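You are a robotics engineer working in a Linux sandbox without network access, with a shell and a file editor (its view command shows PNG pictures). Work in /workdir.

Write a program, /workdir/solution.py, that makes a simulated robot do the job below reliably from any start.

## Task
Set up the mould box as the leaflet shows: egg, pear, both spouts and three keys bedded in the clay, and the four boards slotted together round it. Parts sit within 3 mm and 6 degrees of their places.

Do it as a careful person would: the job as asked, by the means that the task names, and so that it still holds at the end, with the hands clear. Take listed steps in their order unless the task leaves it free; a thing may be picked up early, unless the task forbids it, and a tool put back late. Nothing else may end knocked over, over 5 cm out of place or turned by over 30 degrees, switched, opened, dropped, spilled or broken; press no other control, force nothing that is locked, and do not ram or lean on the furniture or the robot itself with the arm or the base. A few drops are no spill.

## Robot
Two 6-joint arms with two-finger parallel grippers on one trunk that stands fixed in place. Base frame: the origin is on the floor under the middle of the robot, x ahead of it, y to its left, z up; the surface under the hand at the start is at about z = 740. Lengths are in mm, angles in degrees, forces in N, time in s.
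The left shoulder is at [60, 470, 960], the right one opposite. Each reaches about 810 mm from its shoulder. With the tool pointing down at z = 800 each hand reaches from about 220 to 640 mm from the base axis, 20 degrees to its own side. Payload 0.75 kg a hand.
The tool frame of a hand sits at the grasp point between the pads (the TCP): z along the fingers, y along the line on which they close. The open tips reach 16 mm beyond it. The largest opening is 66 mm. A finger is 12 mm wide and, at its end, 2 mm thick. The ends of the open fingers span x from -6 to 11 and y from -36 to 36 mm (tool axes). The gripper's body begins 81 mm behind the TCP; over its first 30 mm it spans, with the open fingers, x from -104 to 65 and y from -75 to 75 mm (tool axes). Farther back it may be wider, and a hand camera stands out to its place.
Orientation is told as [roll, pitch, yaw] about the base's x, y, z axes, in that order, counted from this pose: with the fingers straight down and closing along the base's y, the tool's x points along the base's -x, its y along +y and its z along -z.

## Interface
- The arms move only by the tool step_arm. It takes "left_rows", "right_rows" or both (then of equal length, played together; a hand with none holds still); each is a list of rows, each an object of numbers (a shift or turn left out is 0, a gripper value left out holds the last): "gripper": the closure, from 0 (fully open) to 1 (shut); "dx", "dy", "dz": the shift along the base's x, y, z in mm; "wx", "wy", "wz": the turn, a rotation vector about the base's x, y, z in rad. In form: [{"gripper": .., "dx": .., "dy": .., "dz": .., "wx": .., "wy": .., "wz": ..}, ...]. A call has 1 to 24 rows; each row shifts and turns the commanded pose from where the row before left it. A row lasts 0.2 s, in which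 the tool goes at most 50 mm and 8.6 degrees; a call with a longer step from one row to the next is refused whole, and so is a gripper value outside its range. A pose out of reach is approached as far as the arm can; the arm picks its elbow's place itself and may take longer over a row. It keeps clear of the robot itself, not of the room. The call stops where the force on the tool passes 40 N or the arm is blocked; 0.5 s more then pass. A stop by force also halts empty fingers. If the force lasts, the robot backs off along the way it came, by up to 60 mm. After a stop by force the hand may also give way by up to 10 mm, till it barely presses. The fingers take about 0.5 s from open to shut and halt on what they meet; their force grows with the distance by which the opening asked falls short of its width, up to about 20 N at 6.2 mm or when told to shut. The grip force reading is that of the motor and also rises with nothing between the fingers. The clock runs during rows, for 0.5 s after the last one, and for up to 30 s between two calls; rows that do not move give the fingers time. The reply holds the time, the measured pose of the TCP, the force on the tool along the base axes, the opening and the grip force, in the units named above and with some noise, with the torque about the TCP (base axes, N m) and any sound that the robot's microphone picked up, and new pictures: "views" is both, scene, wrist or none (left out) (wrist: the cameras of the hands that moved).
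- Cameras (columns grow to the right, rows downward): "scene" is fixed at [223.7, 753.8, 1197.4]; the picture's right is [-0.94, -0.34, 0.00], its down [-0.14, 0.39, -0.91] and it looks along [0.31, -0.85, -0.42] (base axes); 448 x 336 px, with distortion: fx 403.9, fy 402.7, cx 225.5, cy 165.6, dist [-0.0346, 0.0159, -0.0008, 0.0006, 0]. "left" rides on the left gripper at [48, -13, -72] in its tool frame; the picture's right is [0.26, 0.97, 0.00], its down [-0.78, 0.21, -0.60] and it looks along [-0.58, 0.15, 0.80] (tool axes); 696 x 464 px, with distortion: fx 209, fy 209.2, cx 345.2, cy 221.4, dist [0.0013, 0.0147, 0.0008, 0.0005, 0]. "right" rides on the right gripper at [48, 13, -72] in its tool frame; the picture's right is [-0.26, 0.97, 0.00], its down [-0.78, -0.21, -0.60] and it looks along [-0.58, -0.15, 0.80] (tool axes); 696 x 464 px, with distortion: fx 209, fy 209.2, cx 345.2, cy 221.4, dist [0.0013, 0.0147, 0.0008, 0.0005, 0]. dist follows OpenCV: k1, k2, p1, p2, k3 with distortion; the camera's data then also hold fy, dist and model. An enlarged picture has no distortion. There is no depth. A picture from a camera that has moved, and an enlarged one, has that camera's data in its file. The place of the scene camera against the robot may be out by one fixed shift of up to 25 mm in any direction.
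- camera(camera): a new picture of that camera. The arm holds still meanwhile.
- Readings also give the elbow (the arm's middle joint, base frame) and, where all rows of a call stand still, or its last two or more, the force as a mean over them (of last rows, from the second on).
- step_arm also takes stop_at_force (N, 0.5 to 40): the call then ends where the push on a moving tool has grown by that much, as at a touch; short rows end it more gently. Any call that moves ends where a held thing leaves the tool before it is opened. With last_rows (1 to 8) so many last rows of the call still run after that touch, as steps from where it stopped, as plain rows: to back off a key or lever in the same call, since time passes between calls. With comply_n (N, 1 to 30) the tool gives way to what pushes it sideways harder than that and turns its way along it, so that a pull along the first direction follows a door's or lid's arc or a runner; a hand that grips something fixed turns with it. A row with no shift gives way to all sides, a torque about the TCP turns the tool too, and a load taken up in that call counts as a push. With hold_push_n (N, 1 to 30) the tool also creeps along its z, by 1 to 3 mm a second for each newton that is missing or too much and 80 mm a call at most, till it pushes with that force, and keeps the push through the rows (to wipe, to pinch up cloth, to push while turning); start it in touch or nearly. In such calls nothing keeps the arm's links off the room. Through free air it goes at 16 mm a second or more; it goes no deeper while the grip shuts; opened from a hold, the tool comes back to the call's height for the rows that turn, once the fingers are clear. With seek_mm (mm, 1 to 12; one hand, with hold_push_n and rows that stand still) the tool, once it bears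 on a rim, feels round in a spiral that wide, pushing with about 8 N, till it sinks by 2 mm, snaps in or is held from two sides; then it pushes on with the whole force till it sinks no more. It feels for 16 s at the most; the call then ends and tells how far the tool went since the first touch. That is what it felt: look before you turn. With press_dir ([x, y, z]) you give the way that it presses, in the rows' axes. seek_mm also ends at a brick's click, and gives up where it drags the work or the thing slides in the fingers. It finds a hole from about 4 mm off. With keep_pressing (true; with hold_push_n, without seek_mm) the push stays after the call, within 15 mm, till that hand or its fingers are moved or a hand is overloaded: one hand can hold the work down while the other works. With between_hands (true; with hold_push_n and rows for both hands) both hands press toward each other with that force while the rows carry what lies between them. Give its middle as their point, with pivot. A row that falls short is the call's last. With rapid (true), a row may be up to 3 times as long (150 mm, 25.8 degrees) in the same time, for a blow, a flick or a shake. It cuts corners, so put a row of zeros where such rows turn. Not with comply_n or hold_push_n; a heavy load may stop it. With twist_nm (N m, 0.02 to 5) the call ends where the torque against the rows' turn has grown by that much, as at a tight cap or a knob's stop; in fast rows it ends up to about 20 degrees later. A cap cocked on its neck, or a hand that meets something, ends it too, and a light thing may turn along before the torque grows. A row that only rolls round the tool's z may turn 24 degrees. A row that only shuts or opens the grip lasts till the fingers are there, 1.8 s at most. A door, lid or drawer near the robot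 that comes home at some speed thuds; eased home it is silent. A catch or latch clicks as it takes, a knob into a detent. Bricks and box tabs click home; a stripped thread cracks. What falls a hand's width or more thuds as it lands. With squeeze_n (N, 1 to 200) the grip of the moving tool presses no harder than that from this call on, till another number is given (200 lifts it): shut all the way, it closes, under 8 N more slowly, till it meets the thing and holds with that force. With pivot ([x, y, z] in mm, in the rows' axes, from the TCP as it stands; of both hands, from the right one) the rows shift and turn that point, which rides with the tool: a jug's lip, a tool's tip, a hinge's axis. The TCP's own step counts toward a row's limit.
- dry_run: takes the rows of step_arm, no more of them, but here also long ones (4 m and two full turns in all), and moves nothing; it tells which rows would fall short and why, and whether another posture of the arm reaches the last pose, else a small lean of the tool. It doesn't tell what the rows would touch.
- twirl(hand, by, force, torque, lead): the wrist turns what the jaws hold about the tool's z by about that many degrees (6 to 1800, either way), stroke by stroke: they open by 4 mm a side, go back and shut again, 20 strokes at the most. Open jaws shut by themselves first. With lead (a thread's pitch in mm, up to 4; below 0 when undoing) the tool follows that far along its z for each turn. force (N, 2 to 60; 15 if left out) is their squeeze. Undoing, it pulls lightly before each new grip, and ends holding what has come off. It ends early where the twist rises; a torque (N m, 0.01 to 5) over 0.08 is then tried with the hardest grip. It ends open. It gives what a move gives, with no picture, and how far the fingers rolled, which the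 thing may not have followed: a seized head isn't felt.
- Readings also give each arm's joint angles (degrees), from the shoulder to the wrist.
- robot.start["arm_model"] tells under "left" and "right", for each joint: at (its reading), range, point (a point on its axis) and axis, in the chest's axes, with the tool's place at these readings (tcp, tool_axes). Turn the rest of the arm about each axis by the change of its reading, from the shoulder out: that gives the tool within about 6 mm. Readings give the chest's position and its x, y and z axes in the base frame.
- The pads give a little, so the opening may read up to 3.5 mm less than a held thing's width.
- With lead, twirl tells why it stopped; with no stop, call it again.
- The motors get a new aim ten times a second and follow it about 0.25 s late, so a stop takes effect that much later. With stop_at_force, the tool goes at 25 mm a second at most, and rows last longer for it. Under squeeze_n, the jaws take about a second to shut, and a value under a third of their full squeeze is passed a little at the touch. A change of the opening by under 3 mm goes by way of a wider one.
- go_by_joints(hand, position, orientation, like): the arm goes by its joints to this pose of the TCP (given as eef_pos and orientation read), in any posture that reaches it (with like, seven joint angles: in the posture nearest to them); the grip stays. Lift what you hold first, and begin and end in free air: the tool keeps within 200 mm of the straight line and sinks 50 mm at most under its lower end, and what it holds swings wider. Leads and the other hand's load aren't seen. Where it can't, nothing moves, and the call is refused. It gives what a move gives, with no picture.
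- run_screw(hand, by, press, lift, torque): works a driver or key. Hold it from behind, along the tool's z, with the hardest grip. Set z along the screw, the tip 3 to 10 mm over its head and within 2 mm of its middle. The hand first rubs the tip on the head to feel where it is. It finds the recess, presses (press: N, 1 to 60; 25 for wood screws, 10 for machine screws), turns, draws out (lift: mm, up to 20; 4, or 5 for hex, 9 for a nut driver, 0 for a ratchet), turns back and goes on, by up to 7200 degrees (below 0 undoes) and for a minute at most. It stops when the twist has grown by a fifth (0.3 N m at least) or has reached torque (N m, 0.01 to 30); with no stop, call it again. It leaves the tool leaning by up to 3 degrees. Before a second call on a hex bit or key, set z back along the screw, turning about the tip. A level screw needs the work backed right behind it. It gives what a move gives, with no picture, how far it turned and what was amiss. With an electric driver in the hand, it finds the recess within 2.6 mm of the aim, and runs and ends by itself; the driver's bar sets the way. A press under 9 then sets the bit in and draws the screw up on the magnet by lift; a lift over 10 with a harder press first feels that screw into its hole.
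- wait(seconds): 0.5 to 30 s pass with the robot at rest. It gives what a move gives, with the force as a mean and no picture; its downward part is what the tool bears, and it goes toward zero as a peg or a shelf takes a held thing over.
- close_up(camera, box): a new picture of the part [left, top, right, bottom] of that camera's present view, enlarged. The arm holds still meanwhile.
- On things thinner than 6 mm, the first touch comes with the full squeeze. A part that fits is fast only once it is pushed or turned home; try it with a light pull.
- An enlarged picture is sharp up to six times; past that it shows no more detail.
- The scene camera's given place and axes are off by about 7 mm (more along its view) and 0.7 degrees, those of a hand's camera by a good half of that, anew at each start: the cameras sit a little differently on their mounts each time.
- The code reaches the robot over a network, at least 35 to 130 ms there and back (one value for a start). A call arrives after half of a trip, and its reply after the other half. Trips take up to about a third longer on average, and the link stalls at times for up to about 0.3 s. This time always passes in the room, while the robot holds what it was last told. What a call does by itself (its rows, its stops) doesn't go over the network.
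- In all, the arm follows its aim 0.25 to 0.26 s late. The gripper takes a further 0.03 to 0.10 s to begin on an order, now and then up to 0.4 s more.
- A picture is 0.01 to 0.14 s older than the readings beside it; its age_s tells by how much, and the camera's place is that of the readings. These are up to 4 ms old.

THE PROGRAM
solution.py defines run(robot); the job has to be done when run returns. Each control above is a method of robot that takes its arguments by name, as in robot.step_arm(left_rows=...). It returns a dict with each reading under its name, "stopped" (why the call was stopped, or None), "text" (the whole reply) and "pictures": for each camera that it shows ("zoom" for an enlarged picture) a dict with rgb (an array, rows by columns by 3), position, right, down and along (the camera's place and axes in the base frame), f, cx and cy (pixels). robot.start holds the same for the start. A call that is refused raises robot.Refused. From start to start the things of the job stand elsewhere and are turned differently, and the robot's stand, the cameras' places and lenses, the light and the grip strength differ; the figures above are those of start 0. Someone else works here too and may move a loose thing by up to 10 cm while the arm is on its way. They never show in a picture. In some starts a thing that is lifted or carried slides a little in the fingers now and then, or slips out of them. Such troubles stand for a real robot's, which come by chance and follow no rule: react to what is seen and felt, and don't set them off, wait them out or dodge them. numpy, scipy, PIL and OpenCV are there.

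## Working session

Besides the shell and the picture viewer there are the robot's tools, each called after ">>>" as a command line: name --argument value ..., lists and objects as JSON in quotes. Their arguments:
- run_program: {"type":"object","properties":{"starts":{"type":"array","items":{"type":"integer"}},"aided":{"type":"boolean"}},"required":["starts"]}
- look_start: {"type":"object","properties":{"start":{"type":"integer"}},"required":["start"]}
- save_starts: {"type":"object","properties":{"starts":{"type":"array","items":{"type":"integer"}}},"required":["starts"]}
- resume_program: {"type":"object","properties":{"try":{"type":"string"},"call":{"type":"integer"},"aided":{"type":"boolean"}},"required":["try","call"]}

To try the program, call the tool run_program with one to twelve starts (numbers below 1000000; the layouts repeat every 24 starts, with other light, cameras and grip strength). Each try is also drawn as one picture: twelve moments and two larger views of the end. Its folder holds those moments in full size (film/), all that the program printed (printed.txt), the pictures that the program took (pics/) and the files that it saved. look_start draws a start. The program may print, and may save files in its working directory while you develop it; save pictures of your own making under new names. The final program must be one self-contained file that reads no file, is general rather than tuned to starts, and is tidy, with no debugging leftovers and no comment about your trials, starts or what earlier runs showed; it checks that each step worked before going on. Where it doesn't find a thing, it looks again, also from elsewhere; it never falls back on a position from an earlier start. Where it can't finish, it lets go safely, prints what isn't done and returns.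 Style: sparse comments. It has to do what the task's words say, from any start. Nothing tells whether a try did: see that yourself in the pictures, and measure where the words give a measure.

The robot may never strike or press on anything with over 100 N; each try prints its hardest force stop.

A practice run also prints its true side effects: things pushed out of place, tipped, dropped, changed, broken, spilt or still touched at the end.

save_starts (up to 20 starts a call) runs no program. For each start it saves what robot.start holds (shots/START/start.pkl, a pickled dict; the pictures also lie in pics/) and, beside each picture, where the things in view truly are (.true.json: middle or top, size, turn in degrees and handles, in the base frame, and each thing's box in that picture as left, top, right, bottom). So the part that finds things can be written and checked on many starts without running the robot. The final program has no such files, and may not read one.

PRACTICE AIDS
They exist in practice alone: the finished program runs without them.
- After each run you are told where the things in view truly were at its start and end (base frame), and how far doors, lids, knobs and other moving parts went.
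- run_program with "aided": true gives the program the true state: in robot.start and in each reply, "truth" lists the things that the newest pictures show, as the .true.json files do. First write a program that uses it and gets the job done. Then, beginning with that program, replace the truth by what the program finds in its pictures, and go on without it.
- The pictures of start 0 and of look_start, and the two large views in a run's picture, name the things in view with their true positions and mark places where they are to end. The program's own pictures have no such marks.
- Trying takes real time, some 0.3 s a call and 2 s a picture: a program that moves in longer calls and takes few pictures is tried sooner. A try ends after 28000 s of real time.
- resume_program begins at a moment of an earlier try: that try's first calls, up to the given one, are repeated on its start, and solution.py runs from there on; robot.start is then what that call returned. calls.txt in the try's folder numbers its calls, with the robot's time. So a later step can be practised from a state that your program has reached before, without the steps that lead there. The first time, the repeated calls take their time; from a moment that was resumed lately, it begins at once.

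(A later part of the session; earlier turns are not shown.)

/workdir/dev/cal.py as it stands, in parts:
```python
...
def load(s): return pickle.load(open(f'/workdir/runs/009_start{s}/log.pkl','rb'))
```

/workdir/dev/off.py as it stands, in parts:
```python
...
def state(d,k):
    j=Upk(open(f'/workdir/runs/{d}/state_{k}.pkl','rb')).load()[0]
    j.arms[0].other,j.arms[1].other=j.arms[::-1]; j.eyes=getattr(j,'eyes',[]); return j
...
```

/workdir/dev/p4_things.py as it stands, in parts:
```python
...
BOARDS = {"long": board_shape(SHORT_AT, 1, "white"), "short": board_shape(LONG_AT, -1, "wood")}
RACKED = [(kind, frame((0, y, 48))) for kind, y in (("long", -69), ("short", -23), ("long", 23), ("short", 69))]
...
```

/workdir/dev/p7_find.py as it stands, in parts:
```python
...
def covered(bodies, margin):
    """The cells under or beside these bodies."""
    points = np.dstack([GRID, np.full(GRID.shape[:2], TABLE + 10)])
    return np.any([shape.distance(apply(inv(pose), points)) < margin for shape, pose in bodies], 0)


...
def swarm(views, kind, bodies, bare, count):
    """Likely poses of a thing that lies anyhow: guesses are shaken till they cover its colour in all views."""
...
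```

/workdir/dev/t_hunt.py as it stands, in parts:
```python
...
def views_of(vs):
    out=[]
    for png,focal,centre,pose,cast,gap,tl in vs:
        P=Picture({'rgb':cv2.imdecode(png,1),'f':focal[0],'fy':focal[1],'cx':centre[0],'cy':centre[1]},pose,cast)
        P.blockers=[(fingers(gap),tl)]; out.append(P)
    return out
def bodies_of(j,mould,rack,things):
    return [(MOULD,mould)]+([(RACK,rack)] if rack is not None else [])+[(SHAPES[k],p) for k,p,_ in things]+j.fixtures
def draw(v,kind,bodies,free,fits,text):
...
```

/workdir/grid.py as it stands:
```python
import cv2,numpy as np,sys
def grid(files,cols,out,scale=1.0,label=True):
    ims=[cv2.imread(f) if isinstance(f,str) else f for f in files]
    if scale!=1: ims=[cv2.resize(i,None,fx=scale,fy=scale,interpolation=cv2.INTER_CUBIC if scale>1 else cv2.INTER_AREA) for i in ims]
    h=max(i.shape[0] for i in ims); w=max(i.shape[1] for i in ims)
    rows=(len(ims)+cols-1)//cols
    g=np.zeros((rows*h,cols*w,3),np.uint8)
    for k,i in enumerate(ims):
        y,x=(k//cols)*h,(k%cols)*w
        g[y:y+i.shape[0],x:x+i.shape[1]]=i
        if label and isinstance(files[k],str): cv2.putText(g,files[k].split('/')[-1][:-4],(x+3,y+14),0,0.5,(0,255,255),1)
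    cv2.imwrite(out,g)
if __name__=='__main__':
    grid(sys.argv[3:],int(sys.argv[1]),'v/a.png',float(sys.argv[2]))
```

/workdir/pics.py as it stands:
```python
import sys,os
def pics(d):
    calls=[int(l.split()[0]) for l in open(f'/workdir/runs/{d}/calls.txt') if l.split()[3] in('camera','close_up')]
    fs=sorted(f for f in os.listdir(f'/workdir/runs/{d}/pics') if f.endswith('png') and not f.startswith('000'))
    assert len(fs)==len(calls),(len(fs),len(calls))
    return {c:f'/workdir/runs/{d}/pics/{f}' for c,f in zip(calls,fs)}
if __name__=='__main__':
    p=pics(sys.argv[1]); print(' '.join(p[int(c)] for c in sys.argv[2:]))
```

>>> run_program --starts '[140,141,142,143,144,145,146,147,148,149]' --aided true

```text
start 140: the program ran to its end; ended at 880 s after 524 calls; force stops 0; side effects: none; picture: runs/038_start140/film.png
truly, at the start (base frame, mm): mould board middle [551.0, 72.0, 763.0], turned -170.0 degrees; clay egg middle [686.0, -142.0, 759.0], turned -167.0 degrees; pouring spout middle [522.0, -192.0, 774.0], turned -91.0 degrees; clay pear middle [395.0, -200.0, 757.0], turned -76.0 degrees; pouring spout middle [520.0, -302.0, 774.0], turned -91.0 degrees; mould key middle [704.0, 174.0, 753.0], turned 73.0 degrees; mould key middle [353.0, 21.0, 753.0], turned 163.0 degrees; mould key middle [279.0, -51.0, 753.0], turned -84.0 degrees; long board middle [462.0, 345.0, 788.0], turned -96.0 degrees; short board middle [508.0, 341.0, 788.0], turned -96.0 degrees; long board middle [554.0, 336.0, 788.0], turned -96.0 degrees; short board middle [600.0, 332.0, 788.0], turned -96.0 degrees; board rack middle [531.0, 338.0, 754.0], turned -96.0 degrees; model rest middle [508.0, -217.0, 755.0], turned -91.0 degrees
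truly, at the end (base frame, mm): mould board middle [472.0, 87.0, 763.0], turned -174.0 degrees; clay egg middle [502.0, 88.0, 786.0], turned -173.0 degrees; pouring spout middle [446.0, 42.0, 785.0], turned -174.0 degrees; clay pear middle [442.0, 84.0, 786.0], turned -174.0 degrees; pouring spout middle [506.0, 48.0, 785.0], turned -174.0 degrees; mould key middle [520.0, 136.0, 790.0], turned 102.0 degrees; mould key middle [476.0, 44.0, 790.0], turned 125.0 degrees; mould key middle [414.0, 125.0, 790.0], turned -57.0 degrees; long board middle [479.0, 25.0, 798.0], turned 6.0 degrees; short board middle [400.0, 80.0, 798.0], turned -84.0 degrees; long board middle [466.0, 150.0, 798.0], turned -174.0 degrees; short board middle [546.0, 95.0, 798.0], turned -84.0 degrees
DONE []
524 880.4 171 cpu 81 MB 219

start 141: the program ran to its end; ended at 793 s after 493 calls; force stops 0; side effects: none; picture: runs/038_start141/film.png
truly, at the start (base frame, mm): mould board middle [512.0, 6.0, 763.0], turned -176.0 degrees; clay egg middle [573.0, -398.0, 759.0], turned 6.0 degrees; pouring spout middle [438.0, -290.0, 774.0], turned -94.0 degrees; clay pear middle [326.0, -497.0, 757.0], turned 127.0 degrees; pouring spout middle [430.0, -399.0, 774.0], turned -94.0 degrees; mould key middle [624.0, -225.0, 753.0], turned 12.0 degrees; mould key middle [303.0, 70.0, 753.0], turned -154.0 degrees; mould key middle [523.0, -130.0, 753.0], turned -73.0 degrees; long board middle [431.0, 287.0, 788.0], turned -118.0 degrees; short board middle [472.0, 265.0, 788.0], turned -118.0 degrees; long board middle [513.0, 244.0, 788.0], turned -118.0 degrees; short board middle [554.0, 223.0, 788.0], turned -118.0 degrees; board rack middle [493.0, 255.0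, 754.0], turned -118.0 degrees; model rest middle [422.0, -313.0, 755.0], turned -94.0 degrees; key block middle [555.0, -235.0, 748.0], turned -90.0 degrees
truly, at the end (base frame, mm): mould board middle [434.0, 24.0, 763.0], turned 177.0 degrees; clay egg middle [464.0, 20.0, 786.0], turned 177.0 degrees; pouring spout middle [462.0, -21.0, 785.0], turned 177.0 degrees; clay pear middle [404.0, 25.0, 786.0], turned 176.0 degrees; pouring spout middle [402.0, -17.0, 785.0], turned 177.0 degrees; mould key middle [490.0, 65.0, 790.0], turned 17.0 degrees; mould key middle [382.0, 70.0, 790.0], turned -116.0 degrees; mould key middle [432.0, -20.0, 790.0], turned -60.0 degrees; long board middle [432.0, -39.0, 798.0], turned -2.0 degrees; short board middle [361.0, 27.0, 798.0], turned -92.0 degrees; long board middle [437.0, 87.0, 798.0], turned 177.0 degrees; short board middle [507.0, 21.0, 798.0], turned -92.0 degrees; model rest middle [421.0, -313.0, 755.0], turned -94.0 degrees
DONE []
493 793.4 163 cpu 63 MB 218

start 142: the program ran to its end; ended at 1060 s after 563 calls; force stops 0; side effects: none; picture: runs/038_start142/film.png
truly, at the start (base frame, mm): mould board middle [541.0, -27.0, 763.0], turned 174.0 degrees; clay egg middle [695.0, -276.0, 759.0], turned 167.0 degrees; pouring spout middle [435.0, -275.0, 774.0], turned -101.0 degrees; clay pear middle [539.0, -367.0, 757.0], turned -177.0 degrees; pouring spout middle [414.0, -383.0, 774.0], turned -101.0 degrees; mould key middle [336.0, -33.0, 753.0], turned -23.0 degrees; mould key middle [448.0, -463.0, 753.0], turned 138.0 degrees; mould key middle [376.0, -114.0, 753.0], turned 47.0 degrees; long board middle [336.0, 260.0, 788.0], turned -97.0 degrees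; short board middle [381.0, 255.0, 788.0], turned -97.0 degrees; long board middle [427.0, 249.0, 788.0], turned -97.0 degrees; short board middle [473.0, 244.0, 788.0], turned -97.0 degrees; model rest middle [417.0, -297.0, 755.0], turned -101.0 degrees; board rack middle [404.0, 252.0, 754.0], turned -97.0 degrees; key block middle [591.0, -235.0, 748.0], turned -99.0 degrees
truly, at the end (base frame, mm): mould board middle [473.0, 0.0, 763.0], turned 169.0 degrees; clay egg middle [502.0, -9.0, 786.0], turned -22.0 degrees; pouring spout middle [435.0, -37.0, 785.0], turned -11.0 degrees; clay pear middle [443.0, 5.0, 787.0], turned 169.0 degrees; pouring spout middle [493.0, -50.0, 785.0], turned 169.0 degrees; mould key middle [429.0, 54.0, 790.0], turned -3.0 degrees; mould key middle [464.0, -43.0, 790.0], turned -97.0 degrees; long board middle [458.0, -61.0, 798.0], turned -12.0 degrees; short board middle [399.0, 16.0, 798.0], turned -102.0 degrees; long board middle [483.0, 62.0, 798.0], turned -12.0 degrees; short board middle [433.0, 257.0, 772.0], turned -97.0 degrees; model rest middle [416.0, -299.0, 755.0], turned -101.0 degrees; board rack middle [399.0, 253.0, 754.0], turned -97.0 degrees; key block middle [591.0, -235.0, 748.0], turned -99.0 degrees; plaster tub middle [870.0, 480.0, 805.0], turned -90.0 degrees
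Trying again: the spout has moved
Trying again: the left arm stopped: stopped in row 8 (left hand): the held thing left the tool; the commanded pose is now the measured one
Trying again: a short was not found
Trying again: a short was not found
enough: a short was not found
563 1059.6 194 cpu 131 MB 326

start 143: the program ran to its end; ended at 976 s after 578 calls; force stops 0; side effects: none; picture: runs/038_start143/film.png
truly, at the start (base frame, mm): mould board middle [376.0, 7.0, 763.0], turned -21.0 degrees; clay egg middle [455.0, -227.0, 760.0], turned -89.0 degrees; pouring spout middle [429.0, -290.0, 774.0], turned -77.0 degrees; clay pear middle [594.0, 58.0, 757.0], turned 26.0 degrees; pouring spout middle [453.0, -397.0, 774.0], turned -77.0 degrees; mould key middle [302.0, -165.0, 753.0], turned 108.0 degrees; mould key middle [613.0, -207.0, 753.0], turned -31.0 degrees; mould key middle [679.0, -267.0, 753.0], turned -159.0 degrees; long board middle [489.0, 306.0, 788.0], turned -113.0 degrees; short board middle [532.0, 288.0, 788.0], turned -113.0 degrees; long board middle [574.0, 271.0, 788.0], turned -113.0 degrees; short board middle [617.0, 253.0, 788.0], turned -113.0 degrees; model rest middle [421.0, -317.0, 755.0], turned -77.0 degrees; key block middle [516.0, -259.0, 748.0], turned -77.0 degrees; board rack middle [553.0, 280.0, 754.0], turned -113.0 degrees
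truly, at the end (base frame, mm): mould board middle [378.0, 6.0, 763.0], turned -21.0 degrees; clay egg middle [351.0, 19.0, 786.0], turned -22.0 degrees; pouring spout middle [366.0, 58.0, 785.0], turned -21.0 degrees; clay pear middle [406.0, -4.0, 787.0], turned -20.0 degrees; pouring spout middle [422.0, 37.0, 785.0], turned -23.0 degrees; mould key middle [393.0, 47.0, 790.0], turned -10.0 degrees; long board middle [355.0, -53.0, 798.0], turned 159.0 degrees; short board middle [446.0, -20.0, 798.0], turned -111.0 degrees; long board middle [400.0, 65.0, 798.0], turned 159.0 degrees; short board middle [310.0, 33.0, 798.0], turned -111.0 degrees; model rest middle [420.0, -317.0, 755.0], turned -77.0 degrees
Trying again: the egg has moved
Trying again: the key is not where it was
DONE []
578 976.0 192 cpu 77 MB 276

start 144: the program ran to its end; ended at 932 s after 549 calls; force stops 0; side effects: none; picture: runs/038_start144/film.png
truly, at the start (base frame, mm): mould board middle [495.0, 1.0, 763.0], turned -93.0 degrees; clay egg middle [489.0, -422.0, 759.0], turned -75.0 degrees; pouring spout middle [395.0, -245.0, 774.0], turned -82.0 degrees; clay pear middle [681.0, -148.0, 757.0], turned 129.0 degrees; pouring spout middle [411.0, -354.0, 774.0], turned -82.0 degrees; mould key middle [648.0, 100.0, 753.0], turned -155.0 degrees; mould key middle [509.0, -314.0, 753.0], turned -94.0 degrees; mould key middle [346.0, -116.0, 753.0], turned -90.0 degrees; long board middle [381.0, 290.0, 788.0], turned -119.0 degrees; short board middle [421.0, 267.0, 788.0], turned -119.0 degrees; long board middle [461.0, 245.0, 788.0], turned -119.0 degrees; short board middle [501.0, 222.0, 788.0], turned -119.0 degrees; board rack middle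 [441.0, 256.0, 754.0], turned -119.0 degrees; model rest middle [385.0, -271.0, 755.0], turned -82.0 degrees; key block middle [555.0, -235.0, 748.0], turned -90.0 degrees
truly, at the end (base frame, mm): mould board middle [451.0, 14.0, 763.0], turned -92.0 degrees; clay egg middle [455.0, 44.0, 786.0], turned -92.0 degrees; pouring spout middle [497.0, 42.0, 785.0], turned -91.0 degrees; clay pear middle [451.0, -16.0, 786.0], turned -91.0 degrees; pouring spout middle [494.0, -18.0, 785.0], turned -91.0 degrees; mould key middle [410.0, 70.0, 790.0], turned -127.0 degrees; mould key middle [405.0, -38.0, 790.0], turned -33.0 degrees; mould key middle [495.0, 13.0, 790.0], turned 18.0 degrees; long board middle [514.0, 12.0, 798.0], turned -92.0 degrees; short board middle [448.0, -59.0, 798.0], turned -3.0 degrees; long board middle [388.0, 17.0, 798.0], turned -92.0 degrees; short board middle [454.0, 87.0, 798.0], turned -3.0 degrees
DONE []
549 931.8 180 cpu 77 MB 224

start 145: the program ran to its end; ended at 905 s after 523 calls; force stops 0; side effects: none; picture: runs/038_start145/film.png
truly, at the start (base frame, mm): mould board middle [552.0, -1.0, 763.0], turned 10.0 degrees; clay egg middle [383.0, -418.0, 759.0], turned -84.0 degrees; pouring spout middle [473.0, -239.0, 774.0], turned -98.0 degrees; clay pear middle [332.0, -150.0, 757.0], turned -146.0 degrees; pouring spout middle [457.0, -348.0, 774.0], turned -98.0 degrees; mould key middle [523.0, -458.0, 753.0], turned 113.0 degrees; mould key middle [552.0, -399.0, 753.0], turned 125.0 degrees; mould key middle [670.0, -228.0, 753.0], turned 128.0 degrees; long board middle [313.0, 254.0, 788.0], turned -98.0 degrees; short board middle [359.0, 248.0, 788.0], turned -98.0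 degrees; long board middle [404.0, 242.0, 788.0], turned -98.0 degrees; short board middle [450.0, 235.0, 788.0], turned -98.0 degrees; board rack middle [381.0, 245.0, 754.0], turned -98.0 degrees; model rest middle [456.0, -262.0, 755.0], turned -98.0 degrees; key block middle [555.0, -235.0, 748.0], turned -90.0 degrees
truly, at the end (base frame, mm): mould board middle [473.0, 22.0, 763.0], turned 11.0 degrees; clay egg middle [443.0, 19.0, 786.0], turned 10.0 degrees; pouring spout middle [435.0, 61.0, 785.0], turned 11.0 degrees; clay pear middle [503.0, 28.0, 786.0], turned 10.0 degrees; pouring spout middle [494.0, 72.0, 785.0], turned 11.0 degrees; mould key middle [465.0, 65.0, 790.0], turned -106.0 degrees; mould key middle [535.0, -11.0, 790.0], turned 93.0 degrees; mould key middle [428.0, -31.0, 790.0], turned 176.0 degrees; long board middle [461.0, 84.0, 798.0], turned 11.0 degrees; short board middle [545.0, 36.0, 798.0], turned -79.0 degrees; long board middle [485.0, -40.0, 798.0], turned -169.0 degrees; short board middle [401.0, 8.0, 798.0], turned -79.0 degrees
DONE []
523 904.8 179 cpu 71 MB 228

start 146: the program ran to its end; ended at 908 s after 500 calls; force stops 0; side effects: none; picture: runs/038_start146/film.png
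truly, at the start (base frame, mm): mould board middle [465.0, 6.0, 763.0], turned 12.0 degrees; clay egg middle [687.0, -168.0, 759.0], turned -143.0 degrees; pouring spout middle [461.0, -236.0, 774.0], turned -91.0 degrees; clay pear middle [375.0, -275.0, 757.0], turned -17.0 degrees; pouring spout middle [458.0, -346.0, 774.0], turned -91.0 degrees; mould key middle [667.0, -228.0, 753.0], turned -159.0 degrees; mould key middle [588.0, -257.0, 753.0], turned 42.0 degrees; mould key middle [261.0, -313.0, 753.0], turned -96.0 degrees; long board middle [538.0, 304.0, 788.0], turned -117.0 degrees; short board middle [579.0, 283.0, 788.0], turned -117.0 degrees; long board middle [620.0, 262.0, 788.0], turned -117.0 degrees; short board middle [661.0, 241.0, 788.0], turned -117.0 degrees; model rest middle [447.0, -260.0, 755.0], turned -91.0 degrees; key block middle [538.0, -233.0, 748.0], turned -97.0 degrees; board rack middle [600.0, 273.0, 754.0], turned -117.0 degrees
truly, at the end (base frame, mm): mould board middle [465.0, 6.0, 763.0], turned 12.0 degrees; clay egg middle [435.0, 2.0, 786.0], turned 12.0 degrees; pouring spout middle [427.0, 43.0, 785.0], turned 12.0 degrees; clay pear middle [495.0, 13.0, 787.0], turned 12.0 degrees; pouring spout middle [485.0, 56.0, 785.0], turned 12.0 degrees; mould key middle [456.0, 49.0, 790.0], turned 107.0 degrees; mould key middle [528.0, -26.0, 790.0], turned -162.0 degrees; long board middle [451.0, 67.0, 798.0], turned 12.0 degrees; short board middle [537.0, 22.0, 798.0], turned -77.0 degrees; long board middle [479.0, -56.0, 798.0], turned -168.0 degrees; short board middle [393.0, -10.0, 798.0], turned 103.0 degrees
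DONE []
500 908.1 163 cpu 75 MB 221

start 147: the program ran to its end; ended at 922 s after 541 calls; force stops 0; side effects: none; picture: runs/038_start147/film.png
truly, at the start (base frame, mm): mould board middle [523.0, 16.0, 763.0], turned -95.0 degrees; clay egg middle [635.0, -209.0, 759.0], turned -148.0 degrees; pouring spout middle [467.0, -212.0, 774.0], turned -82.0 degrees; clay pear middle [353.0, 61.0, 757.0], turned 64.0 degrees; pouring spout middle [483.0, -320.0, 774.0], turned -82.0 degrees; mould key middle [660.0, -344.0, 753.0], turned -142.0 degrees; mould key middle [411.0, -428.0, 753.0], turned 162.0 degrees; mould key middle [295.0, -254.0, 753.0], turned -18.0 degrees; long board middle [440.0, 297.0, 788.0], turned -104.0 degrees; short board middle [485.0, 286.0, 788.0], turned -104.0 degrees; long board middle [529.0, 275.0, 788.0], turned -104.0 degrees; short board middle [574.0, 264.0, 788.0], turned -104.0 degrees; model rest middle [457.0, -238.0, 755.0], turned -82.0 degrees; key block middle [555.0, -235.0, 748.0], turned -90.0 degrees; board rack middle [507.0, 280.0, 754.0], turned -104.0 degrees
truly, at the end (base frame, mm): mould board middle [480.0, 30.0, 763.0], turned -95.0 degrees; clay egg middle [485.0, 60.0, 786.0], turned -94.0 degrees; pouring spout middle [527.0, 57.0, 785.0], turned -95.0 degrees; clay pear middle [478.0, 1.0, 786.0], turned -95.0 degrees; pouring spout middle [520.0, -3.0, 785.0], turned -95.0 degrees; mould key middle [524.0, 27.0, 790.0], turned -145.0 degrees; mould key middle [432.0, -20.0, 790.0], turned 171.0 degrees; mould key middle [441.0, 88.0, 790.0], turned -56.0 degrees; long board middle [543.0, 25.0, 798.0], turned -95.0 degrees; short board middle [473.0, -42.0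, 798.0], turned -5.0 degrees; long board middle [417.0, 37.0, 798.0], turned -95.0 degrees; short board middle [487.0, 103.0, 798.0], turned -5.0 degrees
DONE []
541 922.0 185 cpu 75 MB 232

start 148: the program ran to its end; ended at 936 s after 539 calls; force stops 0; side effects: none; picture: runs/038_start148/film.png
truly, at the start (base frame, mm): mould board middle [516.0, -65.0, 763.0], turned 83.0 degrees; clay egg middle [629.0, -329.0, 759.0], turned 156.0 degrees; pouring spout middle [463.0, -295.0, 774.0], turned -90.0 degrees; clay pear middle [529.0, -450.0, 757.0], turned 7.0 degrees; pouring spout middle [463.0, -405.0, 774.0], turned -90.0 degrees; mould key middle [338.0, -123.0, 753.0], turned 55.0 degrees; mould key middle [258.0, -224.0, 753.0], turned -42.0 degrees; mould key middle [348.0, -477.0, 753.0], turned 171.0 degrees; long board middle [451.0, 259.0, 788.0], turned -125.0 degrees; short board middle [488.0, 232.0, 788.0], turned -125.0 degrees; long board middle [526.0, 206.0, 788.0], turned -125.0 degrees; short board middle [564.0, 180.0, 788.0], turned -125.0 degrees; model rest middle [450.0, -320.0, 755.0], turned -90.0 degrees; key block middle [555.0, -285.0, 748.0], turned -90.0 degrees; board rack middle [507.0, 219.0, 754.0], turned -125.0 degrees
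truly, at the end (base frame, mm): mould board middle [472.0, -61.0, 763.0], turned 81.0 degrees; clay egg middle [464.0, -91.0, 786.0], turned 81.0 degrees; pouring spout middle [434.0, -25.0, 785.0], turned 81.0 degrees; clay pear middle [476.0, -32.0, 786.0], turned 81.0 degrees; pouring spout middle [425.0, -84.0, 785.0], turned 81.0 degrees; mould key middle [507.0, -122.0, 790.0], turned 57.0 degrees; mould key middle [524.0, -15.0, 790.0], turned 102.0 degrees; mould key middle [428.0, -55.0, 790.0], turned -73.0 degrees; long board middle [409.0, -51.0, 798.0], turned -99.0 degrees; short board middle [483.0, 11.0, 798.0], turned -9.0 degrees; long board middle [533.0, -71.0, 798.0], turned -99.0 degrees; short board middle [460.0, -133.0, 798.0], turned 171.0 degrees; model rest middle [449.0, -320.0, 755.0], turned -90.0 degrees
Trying again: the key has moved
DONE []
539 935.6 188 cpu 95 MB 301

start 149: the program ran to its end; ended at 1240 s after 702 calls; force stops 0; side effects: none; picture: runs/038_start149/film.png
truly, at the start (base frame, mm): mould board middle [513.0, 1.0, 763.0], turned -89.0 degrees; clay egg middle [409.0, -338.0, 759.0], turned -12.0 degrees; pouring spout middle [471.0, -222.0, 774.0], turned -84.0 degrees; clay pear middle [411.0, -448.0, 757.0], turned 41.0 degrees; pouring spout middle [482.0, -331.0, 774.0], turned -84.0 degrees; mould key middle [347.0, -75.0, 753.0], turned 60.0 degrees; mould key middle [623.0, -151.0, 753.0], turned 101.0 degrees; mould key middle [547.0, -345.0, 749.0], turned -175.0 degrees; long board middle [400.0, 237.0, 788.0], turned -77.0 degrees; short board middle [445.0, 247.0, 788.0], turned -77.0 degrees; long board middle [490.0, 257.0, 788.0], turned -77.0 degrees; short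 board middle [535.0, 267.0, 788.0], turned -77.0 degrees; board rack middle [468.0, 252.0, 754.0], turned -77.0 degrees; model rest middle [460.0, -248.0, 755.0], turned -84.0 degrees; key block middle [551.0, -204.0, 748.0], turned -88.0 degrees
truly, at the end (base frame, mm): mould board middle [468.0, -4.0, 763.0], turned -90.0 degrees; clay egg middle [470.0, 26.0, 786.0], turned -92.0 degrees; pouring spout middle [512.0, 26.0, 785.0], turned -90.0 degrees; clay pear middle [468.0, -34.0, 786.0], turned -90.0 degrees; pouring spout middle [512.0, -34.0, 785.0], turned -90.0 degrees; mould key middle [423.0, -57.0, 790.0], turned 39.0 degrees; mould key middle [511.0, -4.0, 790.0], turned 124.0 degrees; mould key middle [424.0, 51.0, 790.0], turned 172.0 degrees; long board middle [531.0, -4.0, 798.0], turned 90.0 degrees; short board middle [467.0, -77.0, 798.0], turned -180.0 degrees; long board middle [404.0, -4.0, 798.0], turned -90.0 degrees; short board middle [468.0, 69.0, 798.0], turned 0.0 degrees
Trying again: the long doesn't go into its place
Trying again: the left arm stopped: stopped in row 10 (left hand): the held thing left the tool; the commanded pose is now the measured one
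DONE []
702 1239.6 229 cpu 125 MB 324
```

```bash
cd /workdir; ./L 038_start142 "plan|lower|set |TROUBLE|hunt|slid|refit|held|deliv|draw|pressed|truth|watch|rack" 490 999 260; ls runs/038_start142/ | grep hunt
```

```text
492 878 hunt short 2 0.37 660.89 [438. -71.2 825.1] y [-0.19, -0.98, -0.02] z [-0.88, 0.18, -0.43] truth [[399.0, 16.0, 798.0], 0), [433.0, 257.0, 772.0], 90)]
496 892 hunt short 2 0.34 516.50 [483.1 -79. 786.5] y [-0.19, -0.96, 0.19] z [-0.03, -0.19, -0.98] truth [[399.0, 16.0, 798.0], 0), [433.0, 257.0, 772.0], 90)]
529 976 TROUBLE a short was not found
563 1060 TROUBLE a short was not found
hunts.pkl
o489_hunt0.jpg
o489_hunt1.jpg
o492_hunt0.jpg
o492_hunt1.jpg
o496_hunt0.jpg
o496_hunt1.jpg
```

View /workdir/runs/038_start142/film.png

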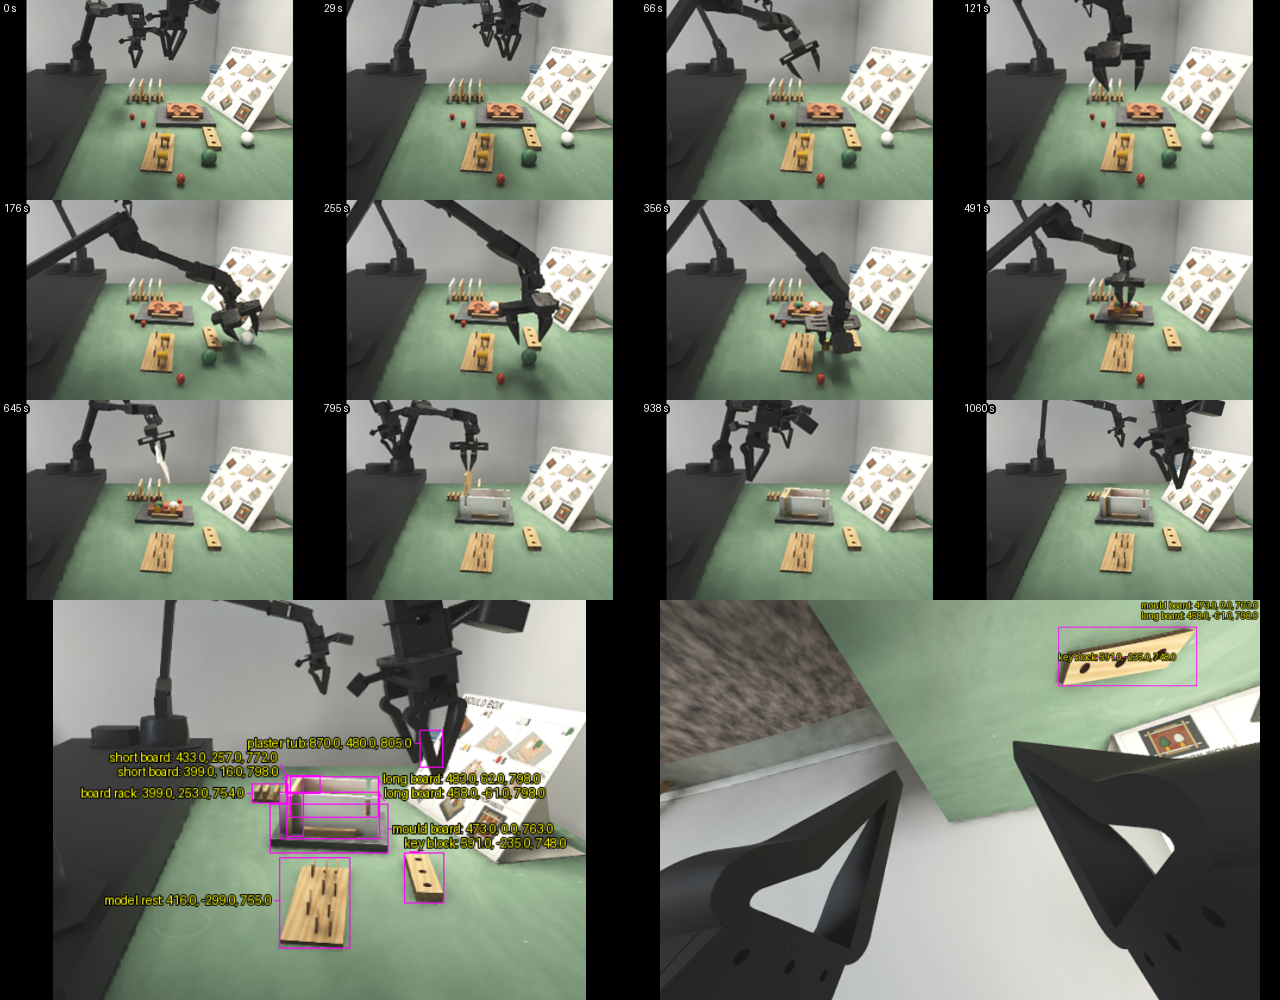

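```bash
cd /workdir; ./L 038_start142 "." 468 492 260; ls runs/038_start142/pics | tail -70 | head -30 | tr '\n' ' '; sed -n 475,492p runs/038_start142/calls.txt | cut -c1-200
```

```text
468 822 mould left 0.74 1653.86 [-0.5 -0. 1.4 -0.2 -0.5 -0.2]
469 822 mould right 0.77 2349.16 [ 2.1 -2.6 1.5 -0.5 -0.7 0.3]
469 822 set 9 short True 0.85 off [2.8 0. 1. ] turn 0.31 2
469 822 truth: est-true [0.3 1.6 1. ] est [76. 0. 59.] tilt 0
469 822 checkpoint 10
469 822 === plan 10 short left cost 8.79 25 at [468.9 245.8 824.2] lean 7 to -96 camx 84
473 839 refit support 0.75 276.43
473 839 refit short [469.2 261.2 788.4]
476 846 arrive True [ 1.3 1.8 -0.4] [0.5 0.3 0. ] way [-1. 1. 1. -1. -1. 1.] trim [-0.13, -0.44, 0.39, -0.15, 0.01, -0.06]
480 857 held short 1 0.73 210.52 gap 9.00 at [ 3.9 -0.2 34.3] axis [-0.127, 0.008, -0.992] shift [-0. -0.1 -0.9 0.4 0.4 0.1] one [-0. 0.1 0.3] 0.03
480 857 delivery station 13 of 25 raised 0.00 at [297.7 -43.6 814.6] lean 7 to -56 camx 120
481 860 TROUBLE the left arm stopped: stopped in row 8 (left hand): the held thing left the tool; the commanded pose is now the measured one
484 862 prop False 0.81 376.84 [ 414.3 -306.6 743.2 -0.1 -0.1 -100.7]
484 862 prop True 0.92 365.42 [ 591.1 -239. 741.7 -0.1 0.1 81.6]
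485 862 hunt first short
488 869 prop False 0.85 721.98 [ 416.9 -299.2 739. -0. -0. -100.6]
488 869 prop True 0.99 489.17 [ 591.9 -233.8 739.5 -0.2 -0.1 81.5]
489 869 hunt short 2 0.43 673.75 [446.8 -61.8 796.7] y [0.2, 0.97, -0.11] z [-0.03, -0.11, -0.99] truth [[399.0, 16.0, 798.0], 0), [433.0, 257.0, 772.0], 90)]
491 878 prop False 0.82 796.16 [ 417.4 -300.8 737.3 -0.1 -0.1 -100.7]
491 878 prop True 0.94 394.40 [ 591.4 -233.8 739.6 -0.1 -0.1 81.4]
492 878 hunt short 2 0.37 660.89 [438. -71.2 825.1] y [-0.19, -0.98, -0.02] z [-0.88, 0.18, -0.43] truth [[399.0, 16.0, 798.0], 0), [433.0, 257.0, 772.0], 90)]
537_zoom.json 537_zoom.png 540_right.json 540_right.png 541_zoom.json 541_zoom.png 543_right.json 543_right.png 544_zoom.json 544_zoom.png 548_left.json 548_left.png 549_zoom.json 549_zoom.png 552_left.json 552_left.png 554_right.json 554_right.png 556_left.json 556_left.png 558_right.json 558_right.png 560_left.json 560_left.png 562_right.json 562_right.png 564_left.json 564_left.png 566_right.json 566_right.png 475 843.3 s step_arm
476 845.6 s step_arm
477 847.6 s step_arm
478 854.4 s step_arm
479 856.9 s step_arm
480 857.0 s camera
481 859.8 s step_arm
482 861.5 s step_arm
483 862.4 s go_by_joints
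484 862.5 s camera
485 864.1 s close_up
486 868.3 s step_arm
487 869.1 s go_by_joints
488 869.2 s camera
489 872.0 s close_up
490 877.5 s step_arm
491 877.6 s camera
492 880.3 s close_up
```

```bash
cd /workdir; for c in 480 484 485 488; do python3 pics.py 038_start142 $c; done; python3 grid.py 2 1 $(for c in 480 484 485 488; do python3 pics.py 038_start142 $c; done); cat dev/t_hunt.py
```

```text
/workdir/runs/038_start142/pics/532_left.png
/workdir/runs/038_start142/pics/536_left.png
/workdir/runs/038_start142/pics/537_zoom.png
/workdir/runs/038_start142/pics/540_right.png
from off import *
import sys,time
LASTP=flat(326.7,-1.3,120*DEG,TABLE+40)
def views_of(vs):
    out=[]
    for png,focal,centre,pose,cast,gap,tl in vs:
        P=Picture({'rgb':cv2.imdecode(png,1),'f':focal[0],'fy':focal[1],'cx':centre[0],'cy':centre[1]},pose,cast)
        P.blockers=[(fingers(gap),tl)]; out.append(P)
    return out
def bodies_of(j,mould,rack,things):
    return [(MOULD,mould)]+([(RACK,rack)] if rack is not None else [])+[(SHAPES[k],p) for k,p,_ in things]+j.fixtures
def draw(v,kind,bodies,free,fits,text):
    im=v.rgb[...,::-1].clip(0,255).astype('u1').copy()
    e=cv2.resize(evidence(v,SHAPES[kind],bodies,free)[0],im.shape[1::-1],interpolation=0)
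    im[e>0.2]=im[e>0.2]*0.5+np.array([128,0,128]); im[e==0]//=2
    for f in fits:
        if f is not None and hasattr(f,'detail'):
            for uv,g in zip(v.project(f.detail[0]),f.detail[1]):
                if abs(uv).max()<3000: cv2.circle(im,(int(uv[0]),int(uv[1])),2,(255,60,0) if g>.2 else (0,0,255),-1)
    cv2.putText(im,text,(5,24),0,.8,(0,255,255),2); return im
if __name__=='__main__':
    ims=[]
    for arg in sys.argv[1:]:
        d,ns=arg.split(':'); j=state(d,'a'); H=pickle.load(open(f'/workdir/runs/{d}/hunts.pkl','rb'))
        for kind,n,vs,mould,rack,things,truth,mt,*_ in H:
            if ns and str(n) not in ns.split(','): continue
            V=views_of(vs); B=bodies_of(j,mould,rack,things); t=time.time()
            f=fit_fallen(V,kind,B,j.free,LASTP)
            print(d,n,kind,len(V),f and (round(f.support,2),round(f.seen),f.pose[:3,3].round(1),f.pose[:3,1].round(2),f.pose[:3,2].round(2)),[(t['centre'],t['tilt']) for t in truth or []],round(time.time()-t,1))
            for i,v in enumerate(V[-2:]):
                name=f'/tmp/h_{len(ims):02d}.jpg'; cv2.imwrite(name,draw(v,kind,B,j.free,[f],f'{d[4:]} {n} {f.support if f else 0:.2f}')); ims.append(name)
    os.system('cd /workdir; python3 grid.py 4 0.45 '+' '.join(ims))
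```

View /workdir/v/a.png

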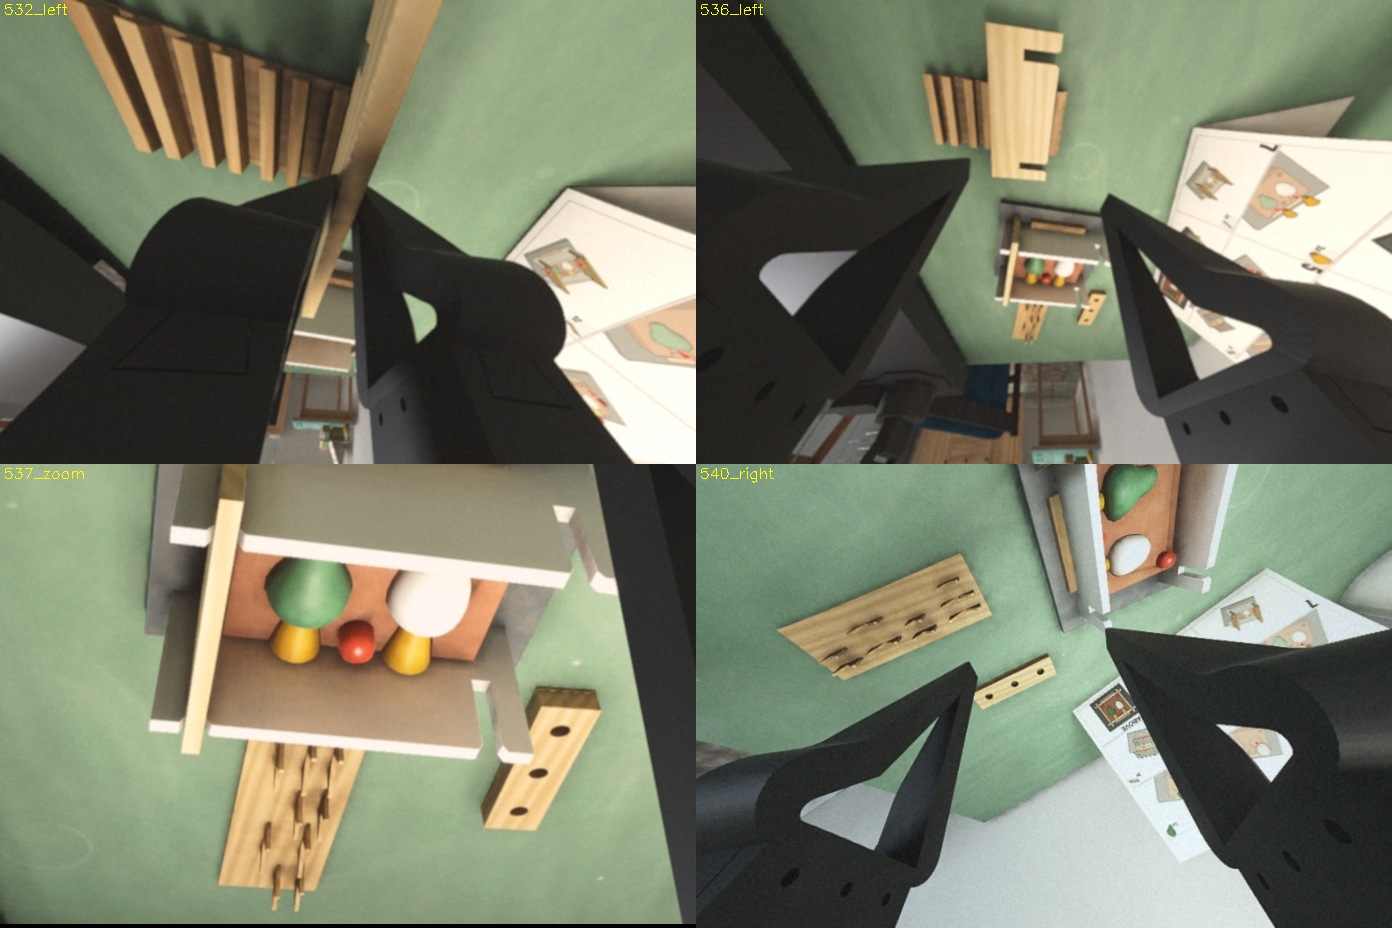

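```bash
cd /workdir/dev; cat > t_hunt2.py <<'EOF'
from t_hunt import *
d='038_start142'; j=state(d,'10'); H=pickle.load(open(f'/workdir/runs/{d}/hunts.pkl','rb'))
kind,n,vs,mould,rack,things,truth,mt,wide=H[0]
W=views_of(wide); B=bodies_of(j,mould,rack,things)
free2=j.free|covered([(BOARDS[k],j.rack_home@p) for k,p in RACKED],25)
ims=[]
for name,free in (('old',j.free),('new',free2)):
    for V in (W[:1],W):
        print(name,len(V),[(p[:3,3].round(),p[:3,1].round(2)) for p in swarm(V,kind,B,free,3)])
    f=f'/tmp/h_{name}.jpg'; cv2.imwrite(f,draw(W[0],kind,B,free,[],name)); ims.append(f)
for name,free in (('old',j.free),('new',free2)):
    f=f'/tmp/f_{name}.png'; cv2.imwrite(f,cv2.resize(np.uint8(free)[::-1,::-1]*255,(696,464),interpolation=0)); ims.append(f)
os.system('cd /workdir; python3 grid.py 2 1 '+' '.join(ims))
EOF
python3 t_hunt2.py
```

```text
old 1 [(array([ 477., -168.,  751.]), array([-0.05,  0.1 ,  0.99])), (array([ 458., -139.,  761.]), array([-0.01,  0.05, -1.  ])), (array([ 500., -164.,  753.]), array([ 0.  ,  0.02, -1.  ]))]
old 2 [(array([449., -77., 793.]), array([-0.25, -0.96, -0.14])), (array([464., -76., 786.]), array([-0.08, -0.87, -0.49])), (array([491., -74., 798.]), array([-0.03, -1.  , -0.03]))]
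new 1 [(array([422., 259., 774.]), array([-0.13, -0.05, -0.99])), (array([430., 259., 768.]), array([-0.14,  0.1 ,  0.98])), (array([432., 255., 799.]), array([ 0.06, -0.21,  0.98]))]
new 2 [(array([428., 263., 780.]), array([-0.16, -0.24, -0.96])), (array([430., 262., 771.]), array([-0.08,  0.28,  0.96])), (array([432., 263., 809.]), array([-0.19, -0.21,  0.96]))]
```

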